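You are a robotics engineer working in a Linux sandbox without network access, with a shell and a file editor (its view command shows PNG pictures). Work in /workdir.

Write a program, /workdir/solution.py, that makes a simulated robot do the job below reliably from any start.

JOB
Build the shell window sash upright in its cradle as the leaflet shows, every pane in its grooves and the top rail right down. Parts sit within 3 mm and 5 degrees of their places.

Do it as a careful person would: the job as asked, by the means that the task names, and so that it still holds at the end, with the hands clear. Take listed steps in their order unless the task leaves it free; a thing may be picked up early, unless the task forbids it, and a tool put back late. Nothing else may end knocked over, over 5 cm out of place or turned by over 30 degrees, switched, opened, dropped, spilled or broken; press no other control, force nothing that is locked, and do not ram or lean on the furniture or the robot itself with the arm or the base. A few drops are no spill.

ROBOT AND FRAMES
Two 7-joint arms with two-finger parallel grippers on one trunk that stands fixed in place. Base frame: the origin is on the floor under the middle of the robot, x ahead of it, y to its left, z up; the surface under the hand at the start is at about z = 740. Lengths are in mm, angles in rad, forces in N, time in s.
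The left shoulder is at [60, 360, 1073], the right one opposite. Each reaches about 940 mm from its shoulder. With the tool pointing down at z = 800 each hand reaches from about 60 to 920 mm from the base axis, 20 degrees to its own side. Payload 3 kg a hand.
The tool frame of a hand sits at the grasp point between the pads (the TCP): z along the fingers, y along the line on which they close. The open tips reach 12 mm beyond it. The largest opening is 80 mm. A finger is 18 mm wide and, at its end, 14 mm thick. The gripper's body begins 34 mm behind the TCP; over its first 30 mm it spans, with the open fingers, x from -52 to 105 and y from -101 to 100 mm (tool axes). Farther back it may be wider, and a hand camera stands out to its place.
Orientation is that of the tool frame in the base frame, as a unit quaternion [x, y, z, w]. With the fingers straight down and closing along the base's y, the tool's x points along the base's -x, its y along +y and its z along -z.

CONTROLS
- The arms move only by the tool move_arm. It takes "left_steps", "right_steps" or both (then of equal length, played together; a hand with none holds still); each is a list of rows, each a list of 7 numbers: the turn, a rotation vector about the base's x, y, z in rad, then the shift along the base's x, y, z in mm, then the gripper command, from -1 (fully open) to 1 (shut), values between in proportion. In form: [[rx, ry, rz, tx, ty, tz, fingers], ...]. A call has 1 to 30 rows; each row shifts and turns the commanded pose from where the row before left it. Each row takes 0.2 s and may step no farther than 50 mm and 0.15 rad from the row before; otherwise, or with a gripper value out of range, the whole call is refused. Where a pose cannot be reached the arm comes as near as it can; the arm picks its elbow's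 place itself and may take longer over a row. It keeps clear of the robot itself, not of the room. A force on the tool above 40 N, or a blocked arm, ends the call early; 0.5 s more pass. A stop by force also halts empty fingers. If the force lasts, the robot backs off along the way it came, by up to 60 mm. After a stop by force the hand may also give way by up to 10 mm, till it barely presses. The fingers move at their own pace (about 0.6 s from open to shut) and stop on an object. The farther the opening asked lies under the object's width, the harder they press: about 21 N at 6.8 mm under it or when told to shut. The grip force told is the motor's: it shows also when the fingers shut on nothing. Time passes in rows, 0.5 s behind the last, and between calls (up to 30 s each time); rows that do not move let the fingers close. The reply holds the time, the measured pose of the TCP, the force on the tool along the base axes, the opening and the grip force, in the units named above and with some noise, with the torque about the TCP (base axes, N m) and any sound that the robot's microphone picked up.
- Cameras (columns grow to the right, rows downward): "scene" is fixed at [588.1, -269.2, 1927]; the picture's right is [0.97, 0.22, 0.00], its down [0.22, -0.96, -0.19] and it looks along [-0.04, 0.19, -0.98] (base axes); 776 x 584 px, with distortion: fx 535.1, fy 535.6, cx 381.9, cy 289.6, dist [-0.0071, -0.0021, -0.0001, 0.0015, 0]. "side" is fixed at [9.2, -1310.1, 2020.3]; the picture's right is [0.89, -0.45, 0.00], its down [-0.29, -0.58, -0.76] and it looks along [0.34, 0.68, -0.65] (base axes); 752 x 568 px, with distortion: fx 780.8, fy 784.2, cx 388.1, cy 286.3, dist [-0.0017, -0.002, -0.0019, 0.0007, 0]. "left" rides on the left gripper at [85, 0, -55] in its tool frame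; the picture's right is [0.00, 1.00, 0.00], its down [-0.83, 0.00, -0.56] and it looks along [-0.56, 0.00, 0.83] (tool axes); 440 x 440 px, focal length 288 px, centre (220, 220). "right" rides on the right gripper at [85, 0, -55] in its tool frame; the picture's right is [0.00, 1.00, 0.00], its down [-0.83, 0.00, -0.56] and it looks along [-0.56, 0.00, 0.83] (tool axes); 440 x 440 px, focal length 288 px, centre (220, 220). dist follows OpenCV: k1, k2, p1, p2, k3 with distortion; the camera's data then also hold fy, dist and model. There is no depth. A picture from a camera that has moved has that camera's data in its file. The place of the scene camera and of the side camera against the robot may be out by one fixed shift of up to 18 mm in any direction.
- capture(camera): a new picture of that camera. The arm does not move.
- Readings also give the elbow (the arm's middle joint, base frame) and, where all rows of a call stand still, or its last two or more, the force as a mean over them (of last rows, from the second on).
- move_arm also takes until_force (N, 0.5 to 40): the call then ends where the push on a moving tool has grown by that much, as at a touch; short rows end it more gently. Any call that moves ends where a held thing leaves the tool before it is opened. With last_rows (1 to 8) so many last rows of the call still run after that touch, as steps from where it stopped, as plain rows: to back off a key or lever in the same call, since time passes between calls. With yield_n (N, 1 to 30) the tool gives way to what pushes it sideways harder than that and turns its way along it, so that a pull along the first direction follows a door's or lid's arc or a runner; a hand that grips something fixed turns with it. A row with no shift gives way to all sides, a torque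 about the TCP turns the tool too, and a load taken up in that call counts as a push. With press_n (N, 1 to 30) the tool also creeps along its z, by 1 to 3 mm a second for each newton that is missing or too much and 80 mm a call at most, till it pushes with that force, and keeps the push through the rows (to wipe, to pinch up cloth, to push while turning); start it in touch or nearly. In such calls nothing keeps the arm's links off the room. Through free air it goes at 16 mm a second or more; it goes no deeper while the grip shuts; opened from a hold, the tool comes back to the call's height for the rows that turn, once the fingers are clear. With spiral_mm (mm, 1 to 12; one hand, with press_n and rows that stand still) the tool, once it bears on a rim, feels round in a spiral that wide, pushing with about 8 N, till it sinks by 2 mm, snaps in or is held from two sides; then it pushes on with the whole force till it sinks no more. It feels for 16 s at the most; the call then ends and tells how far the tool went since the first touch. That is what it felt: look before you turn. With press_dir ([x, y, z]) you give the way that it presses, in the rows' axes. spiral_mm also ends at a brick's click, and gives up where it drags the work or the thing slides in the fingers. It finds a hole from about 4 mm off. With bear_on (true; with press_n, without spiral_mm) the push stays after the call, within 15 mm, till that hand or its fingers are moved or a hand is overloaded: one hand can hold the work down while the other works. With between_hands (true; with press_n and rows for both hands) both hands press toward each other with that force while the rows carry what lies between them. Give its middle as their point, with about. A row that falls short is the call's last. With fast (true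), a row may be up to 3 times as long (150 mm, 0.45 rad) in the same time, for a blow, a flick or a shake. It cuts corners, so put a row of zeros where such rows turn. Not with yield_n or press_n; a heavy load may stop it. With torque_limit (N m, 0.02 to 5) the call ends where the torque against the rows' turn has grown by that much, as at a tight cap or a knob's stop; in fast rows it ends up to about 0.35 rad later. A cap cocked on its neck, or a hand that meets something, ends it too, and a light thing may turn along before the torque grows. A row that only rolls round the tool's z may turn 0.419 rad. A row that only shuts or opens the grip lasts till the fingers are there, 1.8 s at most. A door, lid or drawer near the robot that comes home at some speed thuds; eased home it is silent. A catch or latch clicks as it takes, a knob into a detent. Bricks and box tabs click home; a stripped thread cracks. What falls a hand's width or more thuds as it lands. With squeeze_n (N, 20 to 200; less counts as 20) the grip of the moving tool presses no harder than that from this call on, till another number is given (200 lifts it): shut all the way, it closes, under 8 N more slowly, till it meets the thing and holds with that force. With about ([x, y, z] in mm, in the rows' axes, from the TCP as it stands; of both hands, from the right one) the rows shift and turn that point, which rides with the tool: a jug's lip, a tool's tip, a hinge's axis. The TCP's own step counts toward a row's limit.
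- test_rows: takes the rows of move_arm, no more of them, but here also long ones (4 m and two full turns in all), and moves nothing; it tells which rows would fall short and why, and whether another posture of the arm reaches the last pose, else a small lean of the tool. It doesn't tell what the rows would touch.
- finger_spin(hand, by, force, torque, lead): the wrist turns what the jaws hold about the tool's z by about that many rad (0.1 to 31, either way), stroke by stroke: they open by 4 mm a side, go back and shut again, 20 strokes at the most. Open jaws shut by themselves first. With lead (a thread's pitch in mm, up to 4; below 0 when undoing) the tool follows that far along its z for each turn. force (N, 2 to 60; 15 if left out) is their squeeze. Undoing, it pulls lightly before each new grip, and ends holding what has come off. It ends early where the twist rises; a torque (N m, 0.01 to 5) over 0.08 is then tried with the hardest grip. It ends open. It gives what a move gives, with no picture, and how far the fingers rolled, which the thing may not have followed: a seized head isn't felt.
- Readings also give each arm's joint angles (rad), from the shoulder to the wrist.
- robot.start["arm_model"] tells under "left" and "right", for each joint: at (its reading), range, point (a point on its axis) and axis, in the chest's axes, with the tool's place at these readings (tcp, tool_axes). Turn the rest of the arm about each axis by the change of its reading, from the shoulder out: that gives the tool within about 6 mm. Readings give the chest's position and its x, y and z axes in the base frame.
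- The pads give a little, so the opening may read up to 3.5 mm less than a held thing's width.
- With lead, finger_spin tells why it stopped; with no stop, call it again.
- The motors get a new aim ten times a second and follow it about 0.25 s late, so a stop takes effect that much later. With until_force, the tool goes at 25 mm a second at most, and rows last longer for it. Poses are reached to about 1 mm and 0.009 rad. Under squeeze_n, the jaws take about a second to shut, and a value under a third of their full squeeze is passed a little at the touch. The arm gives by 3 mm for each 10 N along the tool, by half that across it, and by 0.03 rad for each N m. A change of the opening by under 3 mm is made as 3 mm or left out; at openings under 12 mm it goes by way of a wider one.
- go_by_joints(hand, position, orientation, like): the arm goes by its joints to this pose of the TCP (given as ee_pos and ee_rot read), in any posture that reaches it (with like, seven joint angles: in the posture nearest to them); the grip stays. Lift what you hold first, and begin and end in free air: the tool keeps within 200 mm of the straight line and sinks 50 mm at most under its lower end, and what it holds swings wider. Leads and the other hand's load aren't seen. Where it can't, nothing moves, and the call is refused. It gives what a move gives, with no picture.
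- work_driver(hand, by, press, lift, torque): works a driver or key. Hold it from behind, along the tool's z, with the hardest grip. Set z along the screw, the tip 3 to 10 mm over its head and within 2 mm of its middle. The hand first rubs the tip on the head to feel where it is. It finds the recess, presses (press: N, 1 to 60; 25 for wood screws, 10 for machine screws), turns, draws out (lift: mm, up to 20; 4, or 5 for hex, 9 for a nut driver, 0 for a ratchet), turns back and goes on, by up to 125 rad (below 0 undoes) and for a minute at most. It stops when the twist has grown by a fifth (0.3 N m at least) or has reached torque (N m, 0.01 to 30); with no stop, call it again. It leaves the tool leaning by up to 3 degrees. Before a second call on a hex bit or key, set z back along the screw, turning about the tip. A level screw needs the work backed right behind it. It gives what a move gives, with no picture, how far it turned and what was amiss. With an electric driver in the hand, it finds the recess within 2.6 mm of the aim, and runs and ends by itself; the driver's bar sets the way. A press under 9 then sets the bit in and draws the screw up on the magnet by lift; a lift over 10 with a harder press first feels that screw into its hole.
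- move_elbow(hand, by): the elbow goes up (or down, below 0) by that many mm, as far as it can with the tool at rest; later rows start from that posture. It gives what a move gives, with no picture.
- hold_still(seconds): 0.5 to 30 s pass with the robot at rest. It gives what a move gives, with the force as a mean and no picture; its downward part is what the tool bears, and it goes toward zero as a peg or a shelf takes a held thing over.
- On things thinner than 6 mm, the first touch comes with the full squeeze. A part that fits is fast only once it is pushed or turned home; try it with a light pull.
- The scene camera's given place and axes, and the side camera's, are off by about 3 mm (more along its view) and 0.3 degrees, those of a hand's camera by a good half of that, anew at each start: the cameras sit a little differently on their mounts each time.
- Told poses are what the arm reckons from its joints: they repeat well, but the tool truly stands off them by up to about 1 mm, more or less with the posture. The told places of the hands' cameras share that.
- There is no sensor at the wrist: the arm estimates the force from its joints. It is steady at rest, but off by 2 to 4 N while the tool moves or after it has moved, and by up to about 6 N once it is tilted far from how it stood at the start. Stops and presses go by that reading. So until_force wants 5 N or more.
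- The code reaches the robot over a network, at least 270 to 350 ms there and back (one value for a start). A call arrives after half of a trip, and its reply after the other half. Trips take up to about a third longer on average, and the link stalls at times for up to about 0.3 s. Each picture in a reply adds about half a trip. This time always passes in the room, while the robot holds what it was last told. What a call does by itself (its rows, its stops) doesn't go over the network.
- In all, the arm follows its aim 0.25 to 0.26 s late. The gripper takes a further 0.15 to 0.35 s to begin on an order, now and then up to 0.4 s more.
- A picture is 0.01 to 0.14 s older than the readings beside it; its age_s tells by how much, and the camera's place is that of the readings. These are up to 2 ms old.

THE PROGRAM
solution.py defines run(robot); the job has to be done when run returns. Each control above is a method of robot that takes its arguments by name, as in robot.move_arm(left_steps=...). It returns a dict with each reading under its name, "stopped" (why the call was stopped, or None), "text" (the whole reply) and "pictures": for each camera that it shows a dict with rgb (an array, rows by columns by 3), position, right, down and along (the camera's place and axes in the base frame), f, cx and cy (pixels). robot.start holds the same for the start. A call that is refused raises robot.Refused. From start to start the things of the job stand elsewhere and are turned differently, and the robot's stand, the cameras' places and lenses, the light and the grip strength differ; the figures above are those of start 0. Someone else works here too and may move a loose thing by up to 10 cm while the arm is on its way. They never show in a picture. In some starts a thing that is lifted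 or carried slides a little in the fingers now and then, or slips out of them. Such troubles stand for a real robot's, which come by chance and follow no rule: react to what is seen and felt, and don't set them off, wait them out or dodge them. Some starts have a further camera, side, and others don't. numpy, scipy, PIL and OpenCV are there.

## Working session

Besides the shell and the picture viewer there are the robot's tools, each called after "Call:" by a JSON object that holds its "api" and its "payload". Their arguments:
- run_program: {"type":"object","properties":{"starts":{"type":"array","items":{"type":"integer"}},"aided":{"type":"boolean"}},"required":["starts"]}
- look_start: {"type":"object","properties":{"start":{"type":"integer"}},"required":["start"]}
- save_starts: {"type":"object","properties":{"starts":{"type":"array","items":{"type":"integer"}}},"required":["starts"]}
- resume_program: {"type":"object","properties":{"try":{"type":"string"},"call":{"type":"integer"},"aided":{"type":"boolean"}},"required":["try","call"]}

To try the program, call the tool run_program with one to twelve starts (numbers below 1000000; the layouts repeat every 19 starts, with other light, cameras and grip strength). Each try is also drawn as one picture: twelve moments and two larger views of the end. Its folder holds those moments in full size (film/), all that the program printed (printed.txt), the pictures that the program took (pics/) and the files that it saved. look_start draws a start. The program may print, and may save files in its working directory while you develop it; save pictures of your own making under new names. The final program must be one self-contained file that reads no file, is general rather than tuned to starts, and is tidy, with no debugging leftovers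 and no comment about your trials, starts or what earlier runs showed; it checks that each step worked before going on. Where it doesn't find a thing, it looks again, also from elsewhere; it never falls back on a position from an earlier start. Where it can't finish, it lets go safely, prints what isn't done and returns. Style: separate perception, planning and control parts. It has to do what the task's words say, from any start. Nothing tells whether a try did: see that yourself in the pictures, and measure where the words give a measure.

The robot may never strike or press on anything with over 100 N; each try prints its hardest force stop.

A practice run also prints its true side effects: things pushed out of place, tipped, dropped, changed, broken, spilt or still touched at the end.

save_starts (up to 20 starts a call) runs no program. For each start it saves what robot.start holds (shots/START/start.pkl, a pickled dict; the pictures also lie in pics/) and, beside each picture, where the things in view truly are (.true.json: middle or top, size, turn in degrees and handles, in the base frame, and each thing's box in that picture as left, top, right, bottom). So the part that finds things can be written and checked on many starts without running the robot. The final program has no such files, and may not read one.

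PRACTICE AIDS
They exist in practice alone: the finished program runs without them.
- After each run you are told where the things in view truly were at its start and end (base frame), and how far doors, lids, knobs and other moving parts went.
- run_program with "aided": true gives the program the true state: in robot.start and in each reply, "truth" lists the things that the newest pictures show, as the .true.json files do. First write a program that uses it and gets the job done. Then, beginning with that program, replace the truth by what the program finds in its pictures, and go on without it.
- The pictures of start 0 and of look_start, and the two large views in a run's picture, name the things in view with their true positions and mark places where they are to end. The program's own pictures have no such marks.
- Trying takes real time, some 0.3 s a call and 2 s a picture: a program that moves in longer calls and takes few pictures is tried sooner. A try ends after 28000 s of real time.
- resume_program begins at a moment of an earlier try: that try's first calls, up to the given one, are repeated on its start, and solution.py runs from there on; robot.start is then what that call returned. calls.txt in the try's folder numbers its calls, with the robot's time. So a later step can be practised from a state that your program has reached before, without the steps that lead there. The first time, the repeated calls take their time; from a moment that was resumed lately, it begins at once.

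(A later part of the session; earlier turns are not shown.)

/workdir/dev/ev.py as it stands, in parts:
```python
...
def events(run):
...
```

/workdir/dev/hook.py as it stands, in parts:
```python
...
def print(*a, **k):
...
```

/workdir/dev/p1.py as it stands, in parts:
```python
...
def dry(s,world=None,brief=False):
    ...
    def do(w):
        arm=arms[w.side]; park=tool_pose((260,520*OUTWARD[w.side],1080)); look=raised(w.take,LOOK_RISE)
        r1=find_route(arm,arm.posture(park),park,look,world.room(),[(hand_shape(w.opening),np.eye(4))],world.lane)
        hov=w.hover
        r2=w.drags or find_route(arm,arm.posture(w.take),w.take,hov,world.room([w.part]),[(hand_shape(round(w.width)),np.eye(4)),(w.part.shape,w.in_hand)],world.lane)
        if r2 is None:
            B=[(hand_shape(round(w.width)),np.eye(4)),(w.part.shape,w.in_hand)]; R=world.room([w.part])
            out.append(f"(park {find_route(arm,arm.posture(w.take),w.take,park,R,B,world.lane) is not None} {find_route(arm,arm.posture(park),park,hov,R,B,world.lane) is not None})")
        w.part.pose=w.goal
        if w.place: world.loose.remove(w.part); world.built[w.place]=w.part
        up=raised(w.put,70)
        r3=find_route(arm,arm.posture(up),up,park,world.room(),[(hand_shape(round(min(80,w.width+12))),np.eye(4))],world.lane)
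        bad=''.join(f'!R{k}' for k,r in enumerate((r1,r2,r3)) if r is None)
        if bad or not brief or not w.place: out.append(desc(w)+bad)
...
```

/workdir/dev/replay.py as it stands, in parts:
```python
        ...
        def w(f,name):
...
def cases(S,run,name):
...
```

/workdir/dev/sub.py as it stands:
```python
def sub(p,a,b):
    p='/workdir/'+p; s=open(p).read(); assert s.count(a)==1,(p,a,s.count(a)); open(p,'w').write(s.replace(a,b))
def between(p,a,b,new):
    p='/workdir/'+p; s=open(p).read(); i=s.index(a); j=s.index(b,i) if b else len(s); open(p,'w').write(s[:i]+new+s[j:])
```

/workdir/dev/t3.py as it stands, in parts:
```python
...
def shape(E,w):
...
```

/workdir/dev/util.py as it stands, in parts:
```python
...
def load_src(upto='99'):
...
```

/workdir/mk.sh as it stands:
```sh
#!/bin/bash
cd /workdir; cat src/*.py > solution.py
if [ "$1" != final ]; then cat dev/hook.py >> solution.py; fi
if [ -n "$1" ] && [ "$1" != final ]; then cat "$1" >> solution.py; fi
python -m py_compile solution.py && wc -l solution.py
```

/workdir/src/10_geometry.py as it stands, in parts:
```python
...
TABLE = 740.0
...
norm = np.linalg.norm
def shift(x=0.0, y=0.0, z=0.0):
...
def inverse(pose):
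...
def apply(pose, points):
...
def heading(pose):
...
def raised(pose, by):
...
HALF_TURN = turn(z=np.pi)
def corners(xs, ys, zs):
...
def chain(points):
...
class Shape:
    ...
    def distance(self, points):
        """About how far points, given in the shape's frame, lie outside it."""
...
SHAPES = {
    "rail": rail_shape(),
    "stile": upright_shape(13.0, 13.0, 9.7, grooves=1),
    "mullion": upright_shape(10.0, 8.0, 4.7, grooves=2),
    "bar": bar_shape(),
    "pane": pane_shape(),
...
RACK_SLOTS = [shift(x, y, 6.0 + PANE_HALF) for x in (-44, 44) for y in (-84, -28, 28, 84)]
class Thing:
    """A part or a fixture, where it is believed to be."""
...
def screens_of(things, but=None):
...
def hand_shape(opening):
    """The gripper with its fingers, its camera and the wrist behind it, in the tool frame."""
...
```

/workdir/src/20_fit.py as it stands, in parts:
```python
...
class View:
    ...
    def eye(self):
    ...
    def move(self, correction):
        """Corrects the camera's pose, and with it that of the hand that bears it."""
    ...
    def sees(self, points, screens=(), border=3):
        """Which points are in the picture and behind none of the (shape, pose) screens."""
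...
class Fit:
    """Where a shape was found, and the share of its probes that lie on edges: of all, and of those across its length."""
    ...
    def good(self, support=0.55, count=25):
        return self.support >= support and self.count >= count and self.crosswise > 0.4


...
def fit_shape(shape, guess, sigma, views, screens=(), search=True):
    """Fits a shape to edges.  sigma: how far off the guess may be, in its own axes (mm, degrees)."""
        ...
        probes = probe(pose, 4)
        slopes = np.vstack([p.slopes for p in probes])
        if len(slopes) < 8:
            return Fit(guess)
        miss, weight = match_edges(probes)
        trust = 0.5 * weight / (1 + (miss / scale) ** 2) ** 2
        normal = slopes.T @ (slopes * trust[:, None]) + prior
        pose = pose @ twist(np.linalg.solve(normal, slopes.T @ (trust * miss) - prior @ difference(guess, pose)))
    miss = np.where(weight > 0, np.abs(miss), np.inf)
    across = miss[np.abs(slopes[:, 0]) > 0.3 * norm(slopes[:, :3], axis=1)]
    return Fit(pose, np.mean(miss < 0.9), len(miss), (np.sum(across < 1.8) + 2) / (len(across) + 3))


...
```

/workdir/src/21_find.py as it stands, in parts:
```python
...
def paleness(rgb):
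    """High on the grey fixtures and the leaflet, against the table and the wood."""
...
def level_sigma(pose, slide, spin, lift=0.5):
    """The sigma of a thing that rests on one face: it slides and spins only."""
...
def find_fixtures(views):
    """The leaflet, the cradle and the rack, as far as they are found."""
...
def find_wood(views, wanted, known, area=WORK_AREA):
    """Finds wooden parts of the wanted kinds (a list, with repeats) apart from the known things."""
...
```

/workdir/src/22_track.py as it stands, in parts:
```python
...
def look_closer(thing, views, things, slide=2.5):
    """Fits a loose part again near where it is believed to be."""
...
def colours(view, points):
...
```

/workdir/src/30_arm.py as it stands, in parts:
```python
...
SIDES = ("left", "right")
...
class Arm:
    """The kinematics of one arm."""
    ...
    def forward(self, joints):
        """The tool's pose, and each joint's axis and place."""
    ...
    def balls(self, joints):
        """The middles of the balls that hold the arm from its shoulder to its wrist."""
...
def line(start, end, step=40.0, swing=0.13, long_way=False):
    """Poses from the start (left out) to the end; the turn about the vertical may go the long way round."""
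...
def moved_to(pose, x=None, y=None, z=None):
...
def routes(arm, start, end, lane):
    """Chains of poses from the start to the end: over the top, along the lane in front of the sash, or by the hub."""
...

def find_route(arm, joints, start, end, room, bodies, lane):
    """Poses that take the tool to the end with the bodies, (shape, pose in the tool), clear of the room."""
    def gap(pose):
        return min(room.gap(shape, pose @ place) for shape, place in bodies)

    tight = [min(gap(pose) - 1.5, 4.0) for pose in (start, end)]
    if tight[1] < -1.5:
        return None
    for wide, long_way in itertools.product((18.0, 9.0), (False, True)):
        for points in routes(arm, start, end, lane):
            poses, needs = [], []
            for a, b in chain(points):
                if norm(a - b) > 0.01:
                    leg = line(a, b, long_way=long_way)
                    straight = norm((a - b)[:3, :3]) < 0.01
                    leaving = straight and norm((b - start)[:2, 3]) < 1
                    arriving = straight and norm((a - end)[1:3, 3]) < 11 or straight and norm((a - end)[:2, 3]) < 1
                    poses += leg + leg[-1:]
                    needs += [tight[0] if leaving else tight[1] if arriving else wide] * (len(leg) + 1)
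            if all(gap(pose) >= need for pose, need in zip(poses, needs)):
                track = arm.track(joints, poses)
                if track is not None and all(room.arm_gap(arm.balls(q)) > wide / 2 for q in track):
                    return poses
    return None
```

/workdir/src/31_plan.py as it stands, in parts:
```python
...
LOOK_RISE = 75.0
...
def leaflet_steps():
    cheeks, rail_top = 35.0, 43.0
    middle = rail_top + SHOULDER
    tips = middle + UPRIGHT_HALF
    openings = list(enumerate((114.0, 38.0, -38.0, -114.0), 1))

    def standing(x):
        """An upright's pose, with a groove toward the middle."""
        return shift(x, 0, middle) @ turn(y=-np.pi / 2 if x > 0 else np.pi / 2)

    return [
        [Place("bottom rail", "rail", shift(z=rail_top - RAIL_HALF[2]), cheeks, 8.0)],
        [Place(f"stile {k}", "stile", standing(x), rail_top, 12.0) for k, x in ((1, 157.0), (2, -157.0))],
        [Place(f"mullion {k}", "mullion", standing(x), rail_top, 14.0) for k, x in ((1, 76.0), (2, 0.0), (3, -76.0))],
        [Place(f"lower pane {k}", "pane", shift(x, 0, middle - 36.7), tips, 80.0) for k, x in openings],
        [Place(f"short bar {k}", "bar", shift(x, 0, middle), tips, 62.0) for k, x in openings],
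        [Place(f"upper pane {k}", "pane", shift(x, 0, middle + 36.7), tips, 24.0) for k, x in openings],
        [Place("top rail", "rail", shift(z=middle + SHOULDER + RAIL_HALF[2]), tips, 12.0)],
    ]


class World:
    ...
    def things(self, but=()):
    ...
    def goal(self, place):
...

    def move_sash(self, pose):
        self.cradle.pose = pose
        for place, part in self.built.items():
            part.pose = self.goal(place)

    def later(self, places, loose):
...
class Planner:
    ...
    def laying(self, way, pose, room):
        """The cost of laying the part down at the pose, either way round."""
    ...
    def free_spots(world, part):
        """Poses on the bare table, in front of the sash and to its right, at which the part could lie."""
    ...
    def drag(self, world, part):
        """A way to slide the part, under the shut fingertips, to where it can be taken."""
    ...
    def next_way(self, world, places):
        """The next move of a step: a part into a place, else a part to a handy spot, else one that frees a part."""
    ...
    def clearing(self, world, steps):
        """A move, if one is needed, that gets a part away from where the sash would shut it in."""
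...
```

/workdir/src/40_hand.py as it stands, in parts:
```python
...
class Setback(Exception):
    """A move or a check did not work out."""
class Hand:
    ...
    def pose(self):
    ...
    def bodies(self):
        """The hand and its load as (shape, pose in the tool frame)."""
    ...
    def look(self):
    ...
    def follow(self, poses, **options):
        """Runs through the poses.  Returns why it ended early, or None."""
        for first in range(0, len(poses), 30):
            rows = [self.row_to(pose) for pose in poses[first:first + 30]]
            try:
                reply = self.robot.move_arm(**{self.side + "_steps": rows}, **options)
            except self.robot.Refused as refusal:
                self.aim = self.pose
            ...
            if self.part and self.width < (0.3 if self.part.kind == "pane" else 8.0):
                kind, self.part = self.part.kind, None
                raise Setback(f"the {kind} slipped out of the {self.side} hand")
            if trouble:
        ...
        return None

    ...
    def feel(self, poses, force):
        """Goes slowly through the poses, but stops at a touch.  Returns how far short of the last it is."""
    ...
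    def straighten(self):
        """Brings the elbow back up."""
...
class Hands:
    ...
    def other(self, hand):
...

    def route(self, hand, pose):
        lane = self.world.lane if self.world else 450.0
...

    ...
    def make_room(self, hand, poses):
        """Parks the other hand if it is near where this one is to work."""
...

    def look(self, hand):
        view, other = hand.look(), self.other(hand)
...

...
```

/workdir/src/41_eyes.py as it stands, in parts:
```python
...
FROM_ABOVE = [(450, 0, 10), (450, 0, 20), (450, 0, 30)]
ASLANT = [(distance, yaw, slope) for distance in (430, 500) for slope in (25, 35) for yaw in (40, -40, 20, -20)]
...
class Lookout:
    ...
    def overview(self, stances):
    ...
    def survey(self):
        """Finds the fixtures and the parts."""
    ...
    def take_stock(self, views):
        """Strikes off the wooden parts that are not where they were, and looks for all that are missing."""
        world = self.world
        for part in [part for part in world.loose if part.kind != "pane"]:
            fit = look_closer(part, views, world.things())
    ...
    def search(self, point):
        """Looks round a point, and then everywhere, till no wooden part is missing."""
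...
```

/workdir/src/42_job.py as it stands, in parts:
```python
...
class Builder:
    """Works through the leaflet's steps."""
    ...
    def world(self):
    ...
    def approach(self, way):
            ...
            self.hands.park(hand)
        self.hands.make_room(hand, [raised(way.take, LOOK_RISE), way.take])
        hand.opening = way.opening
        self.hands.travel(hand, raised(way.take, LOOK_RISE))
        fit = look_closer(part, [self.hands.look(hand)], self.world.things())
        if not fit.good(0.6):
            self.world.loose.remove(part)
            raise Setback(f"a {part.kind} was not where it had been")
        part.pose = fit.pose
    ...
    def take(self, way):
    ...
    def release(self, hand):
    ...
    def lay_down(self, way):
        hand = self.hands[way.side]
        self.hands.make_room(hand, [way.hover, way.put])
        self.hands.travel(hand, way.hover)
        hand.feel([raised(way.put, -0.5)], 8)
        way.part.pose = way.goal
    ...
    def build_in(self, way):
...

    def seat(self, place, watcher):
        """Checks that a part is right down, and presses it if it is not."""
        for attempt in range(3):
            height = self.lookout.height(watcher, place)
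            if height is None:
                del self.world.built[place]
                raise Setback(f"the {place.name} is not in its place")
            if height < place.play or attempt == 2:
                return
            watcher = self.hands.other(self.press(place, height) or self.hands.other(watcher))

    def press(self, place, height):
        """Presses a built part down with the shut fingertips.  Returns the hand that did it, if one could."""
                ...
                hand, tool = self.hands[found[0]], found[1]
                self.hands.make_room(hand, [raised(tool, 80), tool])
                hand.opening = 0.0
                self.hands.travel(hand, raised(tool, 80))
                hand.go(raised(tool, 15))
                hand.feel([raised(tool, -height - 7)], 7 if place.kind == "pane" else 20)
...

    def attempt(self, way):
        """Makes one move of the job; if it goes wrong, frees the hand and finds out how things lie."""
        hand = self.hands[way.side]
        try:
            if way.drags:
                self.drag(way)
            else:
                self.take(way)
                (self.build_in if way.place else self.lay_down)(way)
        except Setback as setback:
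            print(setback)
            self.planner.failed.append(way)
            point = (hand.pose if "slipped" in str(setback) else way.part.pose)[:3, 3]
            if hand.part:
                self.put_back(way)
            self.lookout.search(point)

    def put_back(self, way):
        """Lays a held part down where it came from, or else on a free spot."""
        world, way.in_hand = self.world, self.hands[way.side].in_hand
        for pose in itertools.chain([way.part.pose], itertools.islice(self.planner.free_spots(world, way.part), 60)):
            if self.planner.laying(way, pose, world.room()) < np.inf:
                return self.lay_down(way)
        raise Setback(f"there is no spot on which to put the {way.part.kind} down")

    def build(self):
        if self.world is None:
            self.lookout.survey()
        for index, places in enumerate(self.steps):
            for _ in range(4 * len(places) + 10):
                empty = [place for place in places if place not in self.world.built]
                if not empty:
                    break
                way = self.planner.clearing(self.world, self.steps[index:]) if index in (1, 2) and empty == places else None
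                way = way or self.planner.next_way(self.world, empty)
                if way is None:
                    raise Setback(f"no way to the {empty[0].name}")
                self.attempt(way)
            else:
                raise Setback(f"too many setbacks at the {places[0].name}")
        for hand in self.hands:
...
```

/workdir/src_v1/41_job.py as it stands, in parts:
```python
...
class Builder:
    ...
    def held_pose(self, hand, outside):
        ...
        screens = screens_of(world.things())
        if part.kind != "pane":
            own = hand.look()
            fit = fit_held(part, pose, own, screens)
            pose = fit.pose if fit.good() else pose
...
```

```bash
cd /workdir/dev && cat > x2.py <<'EOF'
from replay import *
S=load_src(); globals().update(S)
np.set_printoptions(precision=1,suppress=True,linewidth=200)
g=S['fit_shape']
def f(shape,guess,*a):
    r=g(shape,guess,*a)
    if shape is SHAPES['rail']: print(guess[:3,3],r.pose[:3,3],round(r.support,2),round(r.crosswise,2),r.count)
    return r
S['fit_shape']=f
for n,A,r in cases(S,'009_start33','find_wood'):
    if n==24: find_wood(*A)
for n,A,r in cases(S,'009_start24','look_closer'):
    if n==66 and A[0].kind=='bar': print(A[0].centre,r[0][:3,3],r[1:],look_closer(*A).pose[:3,3])
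E=events('009_start24'); st=E[0][2]; arms={h:Arm(st,h) for h in SIDES}
for e in E:
    if e[1]=='call' and 29<=e[0]<=33 and e[2]!='capture':
        B=[arms[h].balls(np.array(e[4][h+'_joint angles'])) for h in SIDES]; D=norm(B[0][:,None]-B[1],axis=2)-Arm.BALLS-Arm.BALLS[:,None]
        T=[arms[h].forward(np.array(e[4][h+'_joint angles']))[0] for h in SIDES]
        print(e[0],D.min(),[ (hand_shape(80).distance(apply(inverse(T[k]),B[1-k]))-Arm.BALLS).min() for k in(0,1)],hand_shape(80).distance(apply(inverse(T[0])@T[1],hand_shape(80).skin)).min(),e[4]['text'][-330:] if e[0]==32 else '')
EOF
python x2.py | sed 's/np.float64//g' | cut -c1-700; dev=1; grep -n "^\[\(249\|264\|280\|291\|305\|315\|58\|66\) " ../runs/009_start24/log.txt | grep "bar" | cut -c1-200
```

```text
[775. -90. 754.] [771.1 -89.9 754. ] 0.87 0.68 453
[760.  -3. 754.] [772.1  -3.4 754.1] 0.83 0.28 432
[772.2   4.6 754.1] [772.3   5.1 754.2] 0.83 0.37 418
[772.  -11.4 754.1] [772.1 -10.7 754.2] 0.85 0.44 439
[772.3  12.6 754.1] [772.4  14.1 754.2] 0.92 0.46 419
[771.9 -19.4 754.1] [771.9 -19.2 754.2] 0.84 0.35 452
[772.4  20.6 754.1] [772.5  20.4 754.2] 0.85 0.12 414
[771.8 -27.4 754.1] [771.8 -28.  754.2] 0.85 0.4 459
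[772.5  28.6 754.1] [772.6  30.7 754.2] 0.77 0.31 418
[771.7 -35.4 754.1] [771.7 -35.7 754.2] 0.86 0.47 460
[772.6  36.6 754.1] [772.6  34.7 754.2] 0.77 0.41 413
[771.6 -43.4 754.1] [771.6 -43.5 754.2] 0.87 0.33 463
[772.7  44.6 754.1] [772.8  43.4 754.2] 0.77 0.4 411
[771.5 -51.4 754.1] [771.5 -51.7 754.2] 0.88 0.3 467
[ 847.9 -401.4  747.1] [ 848.1 -400.3  747.1] ((0.8421052631578947), 76) [ 864.2 -399.3  747.1]
[754.2 184.  747.1] [754.2 184.  747.1] (0.0, 0) [754.2 184.  747.1]
[ 750.4 -210.2  747.1] [ 750.9 -210.4  747.1] ((0.9223300970873787), 103) [ 750.9 -210.4  747.1]
[ 394.8 -152.8  747.1] [ 394.8 -152.8  747.1] (0.0, 0) [ 394.8 -152.8  747.1]
29 27.251251292833018 [(-9.56936271127347), (103.22506208715652)] 19.25667257437071 
31 15.418061145485169 [(-8.763213099315976), (104.98431015026495)] 32.71429219997197 
32 15.526408853833715 [(-8.814568112286452), (105.08417746331276)] 32.63891276885881 elbow: [187.0, -195.1, 1324.0]
right hand out of reach, approached as far as the arm can: row 1 (row 1: the arm would meet the other arm; short by 5.0 mm and 0.0 rad)
right joints allow a turn about the tool's z of: [0.698, -0.175]
chest position: [0.1, 0.1, 1072.9]
chest axes: [[1.0, 0.0, 0.0], [0.0, 1.0, 0.0], [0.0, 0.0, 1.0]]
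33 15.526408853833715 [(-8.814568112286452), (105.08417746331276)] 32.63891276885881 
47:[58 t162]  fit look_closer bar v1 0.99/297 [ 2.2 -0.2  0. ] [ 0.  -0.  -0.7] 
55:[66 t179]  fit look_closer bar v1 0.84/76 [0.2 1.1 0. ] [-0.  -0.   4.2] 
56:[66 t179]  fit look_closer bar v1 0.00/0 [0. 0. 0.] [0. 0. 0.] 
57:[66 t179]  fit look_closer bar v1 0.92/103 [ 0.5 -0.2  0. ] [0. 0. 0.] 
58:[66 t179]  fit look_closer bar v1 0.00/0 [0. 0. 0.] [0. 0. 0.] 
61:[66 t179] stock leaflet[ 806. -123.  740.] cradle[ 582. -150.  740.] rack[539. 209. 740.] mullion[ 672. -533.  748.] stile[ 541. -469.  753.] stile[ 429. -406.  753.] mullion[ 853. -557.  748.] bar
224:[249 t690]  fit look_closer bar v1 0.99/196 [ 1.3 -0.3  0. ] [-0.   0.   0.1] 
241:[264 t723]  fit look_closer bar v1 0.97/203 [ 1.4 -0.2  0. ] [-0.  0.  0.] 
255:[280 t770]  fit look_closer bar v1 1.00/187 [ 0.7 -0.5  0.2] [ 0.  -0.   0.2] 
260:[291 t808]  fit look_closer bar v1 1.00/201 [ 0.1  1.5 -0. ] [0. 0. 0.] 
274:[305 t845]  fit look_closer bar v1 1.00/251 [ 5.1  0.2 -0. ] [ 0.  -0.   2.2] 
280:[315 t874]  fit look_closer bar v1 0.98/195 [ 0.2 -0.1  0.2] [ 0.   0.  -0.2] 
```

```bash
cd /workdir/dev && cat > e.py <<'EOF'
from sub import *
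between('src/20_fit.py','    miss = np.where(weight > 0, np.abs(miss), np.inf)',None,'''    miss, lengthwise = np.where(weight > 0, np.abs(miss), np.inf), np.abs(slopes[:, 0])
    across = (miss < np.maximum(0.9, 1.5 * lengthwise))[lengthwise > 0.3 * norm(slopes[:, :3], axis=1)]
    return Fit(pose, np.mean(miss < 0.9), len(miss), (across.sum() + 2) / (len(across) + 3))


def fit_along(shape, guess, sigma, views, screens):
    """Fits a wooden part.  Its long edges match wherever it is slid along itself, so in doubt that is tried."""
    fit = fit_shape(shape, guess, sigma, views, screens)
    if not fit.good(0.92) and fit.support > 0.5:
        slid = [fit_shape(shape, fit.pose @ shift(x), np.r_[3, np.minimum(sigma[1:], 1)], views, screens)
                for by in np.arange(8, 0.5 * shape.high[0], 8) for x in (by, -by)]
        best = max(slid, key=lambda one: one.support + 0.3 * one.crosswise)
        if best.support > fit.support + 0.03 and best.crosswise > max(fit.crosswise + 0.15, 0.7):
            return best
    return fit
''')
sub('src/20_fit.py','self.crosswise > 0.4','self.crosswise > 0.5')

# routes: the arm is checked on the way on from the end, and may start from a tight place
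between('src/30_arm.py','def find_route',None,'''def find_route(arm, joints, start, stops, room, bodies, lane):
    """Poses that take the tool to the first stop, with the arm and the bodies, (shape, pose in the tool), clear
    of the room, and in a posture in which the arm can go straight on to the other stops."""
    def gap(pose):
        return min(room.gap(shape, pose @ place) for shape, place in bodies)

    end, onward = stops[0], [pose for a, b in chain(stops) for pose in line(a, b)]
    tight, arm_gap = [min(gap(pose) - 1.5, 4.0) for pose in (start, end)], room.arm_gap(arm.balls(joints))
    if tight[1] < -1.5:
        return None
    for wide, long_way in itertools.product((18.0, 9.0), (False, True)):
        for points in routes(arm, start, end, lane):
            poses, needs = [], []
            for a, b in chain(points):
                if norm(a - b) > 0.01:
                    leg = line(a, b, long_way=long_way)
                    straight = norm((a - b)[:3, :3]) < 0.01
                    leaving = straight and norm((b - start)[:2, 3]) < 1
                    arriving = straight and norm((a - end)[1:3, 3]) < 11 or straight and norm((a - end)[:2, 3]) < 1
                    poses += leg + leg[-1:]
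                    needs += [tight[0] if leaving else tight[1] if arriving else wide] * (len(leg) + 1)
            if all(gap(pose) >= need for pose, need in zip(poses, needs)):
                track = arm.track(joints, poses + onward)
                if track is not None and all(room.arm_gap(arm.balls(posture)) > min(wide / 2, arm_gap - 2 + 3 * max(0, k - 5))
                                             for k, posture in enumerate(track)):
                    return poses
    return None
''')
sub('src/31_plan.py','cheeks, 8.0)','cheeks, 4.0)')
between('src/40_hand.py','    def route(self','    def look(self, hand)','''    def route(self, hand, *stops):
        lane = self.world.lane if self.world else 450.0
        return find_route(hand.arm, hand.joints, hand.aim, stops, self.room(hand), hand.bodies(), lane)

    def travel(self, hand, *stops):
        """Goes to the first stop, fit to go on to the others.  The other hand makes way where it is near or
        no route is clear; failing that, this one starts from its rest."""
        room = self.room(hand, things=False)
        postures = [joints for joints in map(hand.arm.posture, stops) if joints is not None]
        gaps = [room.gap(hand_shape(80), pose, table=False) for pose in stops]
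        if min(gaps + [room.arm_gap(hand.arm.balls(joints)) - 20 for joints in postures]) < 30:
            self.park(self.other(hand))
        poses = self.route(hand, *stops)
        for one in (self.other(hand), hand):
            if poses is None and self.park(one):
                poses = self.route(hand, *stops)
        if poses is None:
            raise Setback(f"no clear route for the {hand.side} hand")
        hand.move(poses)

    def park(self, hand):
        """Brings a hand to its rest, elbow up.  Tells whether there was a route."""
        poses = [] if hand.parked else self.route(hand, hand.arm.rest)
        if poses is None:
            return False
        hand.move(poses)
        if hand.drift > 0.25:
            hand.straighten()
        return True

''')
sub('src/40_hand.py','''                kind, self.part = self.part.kind, None
                raise Setback(f"the {kind} slipped out of the {self.side} hand")''','''                part, self.part = self.part, None
                part.pose = self.pose @ self.in_hand
                raise Setback(f"the {part.kind} slipped out of the {self.side} hand")''')
J='src/42_job.py'
sub(J,'''        self.hands.make_room(hand, [raised(way.take, LOOK_RISE), way.take])
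        hand.opening = way.opening
        self.hands.travel(hand, raised(way.take, LOOK_RISE))
''','''        hand.opening = way.opening
        self.hands.travel(hand, raised(way.take, LOOK_RISE), way.take)
''')
sub(J,'''        self.hands.make_room(hand, [way.hover, way.put])
        self.hands.travel(hand, way.hover)
        hand.feel([raised''','''        self.hands.travel(hand, way.hover, way.put)
        hand.feel([raised''')
sub(J,'''        self.hands.make_room(hand, [way.hover, way.put])
        self.hands.travel(hand, way.hover)
''','''        self.hands.travel(hand, way.hover, way.put)
''')
sub(J,'''                self.hands.make_room(hand, [raised(tool, 80), tool])
                hand.opening = 0.0
                self.hands.travel(hand, raised(tool, 80))
''','''                hand.opening = 0.0
                self.hands.travel(hand, raised(tool, 80), raised(tool, -height))
''')
between(J,'    def attempt(self',None,'''    def attempt(self, way):
        """Makes one move of the job; if it goes wrong, frees the hand and finds out how things lie."""
        try:
            if way.drags:
                self.drag(way)
            else:
                self.take(way)
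                (self.build_in if way.place else self.lay_down)(way)
        except Setback as setback:
            print(setback)
            self.planner.failed.append(way)
            self.recover(way)

    def recover(self, way):
        hand = self.hands[way.side]
        for attempt in range(4):
            try:
                if hand.part and way.part.kind == "pane" and attempt < 2:
                    return self.build_in(way)
                if hand.part:
                    self.put_back(way)
                return self.lookout.search(way.part.centre)
            except Setback as setback:
                print(setback)
        raise Setback(f"the {way.part.kind} could not be dealt with")

    def put_back(self, way):
        """Lays a held part down where it came from, or else on a free spot."""
        world, way.in_hand = self.world, self.hands[way.side].in_hand
        for pose in itertools.chain([way.part.pose], itertools.islice(self.planner.free_spots(world, way.part), 60)):
            if self.planner.laying(way, pose, world.room()) < np.inf:
                return self.lay_down(way)
        raise Setback(f"there is no spot on which to put the {way.part.kind} down")

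    def fill(self, steps):
        """Fills the places of the first of the steps."""
        places, searches = steps[0], 0
        for _ in range(4 * len(places) + 10):
            empty = [place for place in places if place not in self.world.built]
            if not empty:
                return
            first = empty == places and places[0].kind in ("stile", "mullion")
            way = first and self.planner.clearing(self.world, steps) or self.planner.next_way(self.world, empty)
            if way:
                self.attempt(way)
            elif searches < 2:
                searches += 1
                self.lookout.take_stock(self.lookout.overview((FROM_ABOVE, ASLANT)[searches - 1]))
            else:
                raise Setback(f"no part can be brought to the place of the {empty[0].name}")
        raise Setback(f"there were too many setbacks at the {places[0].name}")

    def build(self):
        if self.world is None:
            self.lookout.survey()
        for index in range(len(self.steps)):
            self.fill(self.steps[index:])

    def withdraw(self):
        """Sets down what the hands still hold, and takes them away."""
        for hand in sorted(self.hands, key=lambda one: one.part is None) * 2:
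            try:
                if hand.part:
                    hand.feel([moved_to(hand.aim, z=TABLE)], 8)
                    self.release(hand)
                self.hands.park(hand)
            except Setback as setback:
                print(setback)

    def undone(self):
        return [place.name for step in self.steps for place in step if not self.world or place not in self.world.built]


def run(robot):
    builder = Builder(robot)
    try:
        builder.build()
    except Setback as setback:
        print("Giving up:", setback)
    builder.withdraw()
    print("Not done: " + ", ".join(builder.undone()) if builder.undone() else "The sash is built.")
''')
between(J,'    def seat(self','    def press(self','''    def seat(self, place, watcher):
        """Checks that a part is right down, and presses it if it is not."""
        for attempt in range(4):
            height = self.lookout.height(watcher, place)
            if height is None or height < place.play or attempt == 3:
                break
            watcher = self.hands.other(self.press(place, height) or self.hands.other(watcher))
        if height is None or height > place.play + 4:
            del self.world.built[place]
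            raise Setback(f"the {place.name} is not in its place")

''')
sub('dev/p1.py',"park,look,","park,[look,w.take],")
sub('dev/p1.py',"w.take,hov,world","w.take,[hov,w.put],world")
sub('dev/p1.py',"w.take,park,R","w.take,[park],R")
sub('dev/p1.py',"park,hov,R","park,[hov,w.put],R")
sub('dev/p1.py',"up,park,world","up,[park],world")
EOF
python e.py; export OMP_NUM_THREADS=1; python x1.py 009_start33 009_start26 > /tmp/a.txt & python x1.py 009_start24 009_start20; wait; cat /tmp/a.txt; python p1.py b 0 1 2 3 4 5 6 7 8 9 > /tmp/a.txt & python p1.py b 10 11 12 13 14 15 16 17 18 | cut -c1-330; wait; cut -c1-330 /tmp/a.txt
```

```text
start24 look_closer 66 3s 66:bar 0.84/0.30/76 d0 | 108:stile 0.34/0.13/261 d0 | 394:rail 0.96/0.58/550 d0
start24 fit_held 19 10s 
start24 height_above 20 3s 
start24 find_wood 5 9s 
start20 look_closer 40 3s 
start20 fit_held 7 9s 
start20 height_above 7 1s 
start20 find_wood 5 18s 
start33 look_closer 81 11s 24:bar 0.87/0.42/70 d0 | 26:rail 0.98/0.88/576 d28
start33 fit_held 49 24s 33:rail 0.89/0.89/694 d28
start33 height_above 6 2s 37:rail 17.52193210419921->None
start33 find_wood 8 37s 24:new rail[771. -61. 754.] | 24:old rail[771. -90. 754.]
start26 look_closer 50 9s 43:mullion 0.71/0.58/28 d0 | 43:bar 0.74/0.54/99 d0 | 164:mullion 0.03/0.25/430 d0
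start26 fit_held 25 17s 
start26 height_above 19 3s 
start26 find_wood 4 26s 
10 14s/3 >rail[457. -65.]:l0c0 >bar[387. -65.]:r20c9 >mullion[ 562. -450.]:r0c4 >bar[387. -65.]:r20c5 >bar[387.   5.]:r10c6
11 15s/4 >rail[337.  54.]:r0c3 >bar[ 442. -121.]:l20c8 >stile[ 477. -436.]:r0c5 (park True True) >bar[442. -51.]:r10c9!R1 >bar[442. -51.]:l10c9
12 10s/2 >rail[492.  50.]:l0c9 >bar[422.  50.]:r0c5 >bar[387. 155.]:r10c3 >bar[422.  50.]:l0c7
13 12s/6 >rail[338. 224.]:r0c10 >stile[ 513. -301.]:r0c2 >bar[443.  49.]:r10c6
14 16s/7 >rail[423. -50.]:l0c9 >bar[493. -50.]:r0c4 DRAGmullion[ 853. -407.]:r15c0 >stile[ 563. -400.]:r0c0 >mullion[ 563. -400.]:r0c0 >mullion[ 563. -400.]:r0c3 >bar[493. -50.]:l20c5 >bar[493. -50.]:l10c8
15 11s/2 >bar[422.  -0.]:r0c4 >bar[ 457. -105.]:r10c3 DRAGmullion[ 882. -386.]:r15c0 >stile[ 562. -350.]:r0c2 >mullion[ 562. -350.]:r10c6 >bar[422.  -0.]:r10c5
16 10s/2 >rail[ 422. -100.]:r0c9 DRAGbar[ 847. -396.]:r15c0 >bar[ 492. -100.]:r0c0 >stile[ 492. -450.]:r0c0 >bar[ 492. -100.]:l0c2
17 13s/6 >rail[388. 245.]:r0c9 >bar[493.  70.]:r10c6 >bar[493.   0.]:l10c6
18 11s/1 >rail[409.  35.]:l0c6 >stile[ 514. -350.]:r0c4 >mullion[ 514. -350.]:r0c0 >bar[339. -35.]:l20c5 >bar[339. -35.]:r10c6 >bar[339. -35.]:l10c8
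0 17s/10 >rail[337. 175.]:r0c6 >mullion[ 372. -350.]:r20c11 >bar[442.   0.]:l10c3
1 11s/1 >rail[388.  86.]:l0c0 DRAGmullion[ 798. -102.]:r15c0 >mullion[ 563. -299.]:r0c8 (park True True) >bar[493.  51.]:l20c7!R1 >bar[493.  51.]:r0c4
2 8s/2 >rail[338. -36.]:l0c9 >bar[443.  -1.]:r0c0 >bar[ 408. -106.]:l10c6 >mullion[ 513. -351.]:r10c2 >bar[443.  -1.]:l10c7
3 8s/2 >rail[338.  85.]:r0c9 >stile[ 513. -300.]:r0c2 >bar[443.  50.]:r10c9 >bar[443.  50.]:l10c3
4 9s/1 >rail[388. -36.]:l0c2 >bar[493. -71.]:l0c0 >bar[493.  -1.]:l10c2 >bar[493.  -1.]:r20c12
5 31s/12 >rail[338.  95.]:r0c9 >mullion[ 478. -535.]:r0c0 DRAGbar[ 849. -402.]:r33c0 >stile[ 408. -465.]:r0c2 >mullion[ 513. -500.]:r10c6 >bar[ 443. -150.]:r10c3 >bar[443. -80.]:r0c6
6 7s/1 >rail[ 373. -100.]:r0c3 >bar[ 443. -100.]:l10c6 >bar[ 443. -100.]:r20c5 >bar[ 443. -100.]:r10c6
7 20s/3 >rail[458. -67.]:r0c9 >bar[388. -67.]:r20c8 >bar[388.  73.]:l20c10 >stile[ 528. -417.]:r0c0 >mullion[ 563. -452.]:r0c0 >bar[388. -67.]:r10c6!R0 >bar[388.   3.]:l10c9
8 11s/2 >rail[ 409. -135.]:l0c2 >bar[ 339. -135.]:r0c5 >bar[339.   5.]:l0c1 >mullion[ 479. -345.]:r30c16 >stile[ 409. -485.]:r20c11
9 10s/2 >rail[423.  50.]:l0c9 >bar[493.  50.]:l0c3 >stile[ 563. -300.]:r0c4 >bar[493.  50.]:l30c8 >bar[493.  50.]:l10c3
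```

```bash
cd /workdir/dev && cat > e.py <<'EOF'
from sub import *
sub('src/20_fit.py','self.crosswise > 0.5','self.crosswise > 0.4')
sub('src/20_fit.py','if not fit.good(0.92) and fit.support > 0.5:','if fit.support > 0.5 and fit.crosswise < 0.75:')
EOF
python e.py; cat > x2.py <<'EOF'
from replay import *
S=load_src(); globals().update(S)
np.set_printoptions(precision=1,suppress=True,linewidth=200)
def panes(views,rack,things):
    P=[Thing('pane',rack.pose@s) for s in RACK_SLOTS]; o=[]
    for p in P:
        f=fit_shape(p.shape,p.pose,(1.5,1.5,0.4,1.5,0.2,0.5),views,screens_of(P+things,p)); o.append(f'{f.support:.2f}/{f.count}')
    print(' '.join(o))
for run in('009_start26','009_start24'):
    for n,A,r in cases(S,run,'find_wood'):
        if n<20: rack=[t for t in A[2] if t.kind=='rack'][0]; panes(A[0],rack,[rack]); [panes([v],rack,[rack]) for v in A[0][-2:]]
    for n,A,r in cases(S,run,'look_closer'):
        if A[0].kind=='pane': print(n,[k for k,s in enumerate(RACK_SLOTS) if norm((rack.pose@s)[:3,3]-A[0].centre)<9],end=' '); panes(A[1],rack,[rack])
EOF
python x2.py
```

```text
0.89/104 0.92/132 0.96/95 0.93/54 0.98/81 0.86/83 0.89/64 0.92/76
0.91/32 0.98/45 0.95/41 1.00/35 0.98/45 0.95/39 0.78/36 0.94/36
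0.89/44 0.92/36 0.94/34 1.00/11 1.00/37 0.95/37 0.97/30 0.90/40
202 [3] 0.00/0 0.99/70 0.98/90 0.90/51 0.91/32 0.84/83 0.85/34 0.91/44
218 [7] 0.00/0 0.80/10 0.98/51 0.92/36 0.00/0 0.97/66 0.99/91 1.00/60
234 [2] 0.94/72 0.99/87 1.00/68 0.66/87 0.90/80 0.83/36 1.00/44 0.40/30
251 [1] 0.83/98 1.00/61 0.42/96 0.22/45 0.73/59 1.00/44 0.95/57 0.33/78
369 [6] 0.82/11 0.52/48 0.88/33 0.71/51 0.79/76 0.81/91 0.93/54 0.58/86
386 [5] 0.98/48 0.86/35 0.61/49 0.60/10 0.87/85 0.88/65 0.43/90 0.34/67
402 [0] 0.98/47 0.65/93 0.45/71 0.00/0 0.94/32 0.54/37 0.33/83 0.25/24
419 [4] 0.83/42 0.28/53 0.40/82 0.55/33 0.97/58 0.63/92 0.40/45 0.00/0
0.77/142 0.55/141 0.59/74 0.66/67 0.83/115 0.82/101 0.96/93 1.00/33
0.72/25 0.95/43 0.88/42 0.81/37 0.98/45 0.93/44 1.00/43 1.00/33
0.76/54 0.94/36 0.00/0 0.00/0 0.82/44 1.00/32 1.00/33 0.00/0
188 [3] 0.00/0 0.81/70 0.83/92 0.98/55 0.97/30 0.70/87 1.00/35 1.00/45
201 [7] 0.95/20 0.69/90 1.00/36 0.68/37 0.00/0 0.70/60 0.92/86 0.97/73
217 [2] 0.73/59 0.81/98 1.00/58 0.67/93 0.68/81 1.00/33 1.00/47 0.60/35
233 [1] 0.75/91 0.98/55 0.51/87 0.20/71 0.97/31 1.00/44 1.00/30 0.13/84
330 [6] 0.00/0 0.27/49 1.00/23 0.71/45 0.42/55 0.76/90 1.00/49 0.48/91
345 [5] 0.98/50 0.79/29 0.42/45 0.00/0 0.79/98 1.00/56 0.33/87 0.09/64
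361 [0] 1.00/46 0.68/88 0.41/71 0.00/0 1.00/46 0.36/36 0.34/79 0.41/22
379 [4] 0.88/24 0.44/45 0.00/0 0.00/0 1.00/48 0.48/95 0.08/51 0.00/0
```

```bash
cd /workdir/dev && cat > x2.py <<'EOF'
from replay import *
S=load_src(); globals().update(S)
np.set_printoptions(precision=1,suppress=True,linewidth=200)
def panes(views,rack):
    P=[Thing('pane',rack.pose@s) for s in RACK_SLOTS]; o=[]
    for p in P:
        r=[]
        for v in views:
            top=apply(rack.pose,corners(np.linspace(-85,85,18),np.linspace(-100,100,21),(20.5,))); top=top[v.sees(top,screens_of(P))]
            pts=apply(p.pose,corners(np.linspace(-26,26,8),(0,),np.linspace(-8,27,8))); pts=pts[v.sees(pts,screens_of(P,p))]
            d=v.eye-p.centre
            if len(pts)>20 and len(top)>20 and abs(d@p.pose[:3,1])>0.2*norm(d): r.append(np.median(paleness(colours(v,pts)))-np.median(paleness(colours(v,top))))
        o.append('/'.join(f'{x:.1f}' for x in r) or '-')
    print(' '.join(o))
for run in('009_start26','009_start24','009_start33','009_start20'):
    for n,A,r in cases(S,run,'find_wood'):
        if n<20: rack=[t for t in A[2] if t.kind=='rack'][0]; panes(A[0],rack)
    for n,A,r in cases(S,run,'look_closer'):
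        if A[0].kind=='pane': print(n,[k for k,s in enumerate(RACK_SLOTS) if norm((rack.pose@s)[:3,3]-A[0].centre)<9],end=' '); panes(A[1],rack)
EOF
python x2.py
```

```text
-0.1/0.2/0.3 0.2 0.2 0.2 0.2/0.2 0.3 0.3 0.2
202 [3] - 0.1 0.0 - 0.3 0.4 0.4 -
218 [7] - - 0.1 - - 0.2 0.0 -
234 [2] 0.1 0.0 - 0.1 0.2 0.3 - 0.6
251 [1] -0.1 - 0.0 -0.0 0.2 - 0.3 -0.1
369 [6] - -0.0 - 0.2 0.0 0.1 - 0.1
386 [5] 0.2 - 0.1 - 0.0 - 0.1 -0.0
402 [0] - -0.1 0.1 - - 0.3 0.4 0.5
419 [4] - -0.1 0.1 -0.2 - -0.1 0.0 -
0.2/0.4 0.2/0.4 0.4 0.2/0.4 0.1/0.5 0.4 0.4 0.4
188 [3] - 0.5 0.4 - 0.4 0.5 0.4 -
201 [7] 0.3 0.4 0.3 - - 0.4 0.3 -
217 [2] 0.4 0.4 - 0.1 0.4 0.3 - 0.4
233 [1] 0.4 - 0.1 0.1 0.3 - 0.1 -0.0
330 [6] - 0.1 - 0.1 0.4 0.4 - -0.0
345 [5] 0.4 - 0.0 - 0.3 - 0.0 -0.1
361 [0] - -0.0 0.1 - - 0.1 0.2 -
379 [4] - - - - - 0.0 0.3 -
0.4 0.4 0.4 0.3 0.4 0.3 0.3 0.3/0.1
0.8 0.7 0.7 0.8 0.5 0.5 0.6 0.8
134 [7] 0.9 0.9 0.8 - - 0.7 0.8 -
149 [3] - 0.8 0.8 - - - 0.6 -
```

```bash
cd /workdir/dev && cat > e.py <<'EOF'
from sub import *
sub('src/42_job.py','''            self.world.loose.remove(part)
            raise Setback(f"a {part.kind} was not''','''            if part.kind != "pane":
                self.world.loose.remove(part)
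            raise Setback(f"a {part.kind} was not''')
sub('src/41_eyes.py','''        world = self.world
        for part in [part for part in world.loose if part.kind != "pane"]:''','''        world, rack = self.world, self.world.fixtures["rack"]
        fit = fit_shape(rack.shape, rack.pose, level_sigma(rack.pose, 1.5, 0.5), views, screens_of(world.things(), rack))
        if fit.count > 100 and not fit.good(0.3):
            world.move_rack(find_fixtures(views).get("rack", rack).pose)
        for part in [part for part in world.loose if part.kind != "pane"]:''')
sub('src/31_plan.py','''    def move_sash(self, pose):
        self.cradle.pose = pose
        for place, part in self.built.items():
            part.pose = self.goal(place)
''','''    def move_rack(self, pose):
        """Moves the rack, which looks the same either way round, and the panes in it."""
        rack = self.fixtures["rack"]
        step = min((pose @ end @ inverse(rack.pose) for end in (np.eye(4), HALF_TURN)), key=lambda one: abs(heading(one)))
        for thing in [rack] + [part for part in self.loose if part.kind == "pane"]:
            thing.pose = step @ thing.pose
''')
EOF
python e.py; cd ..; ./mk.sh
```

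```text
1962 solution.py
```

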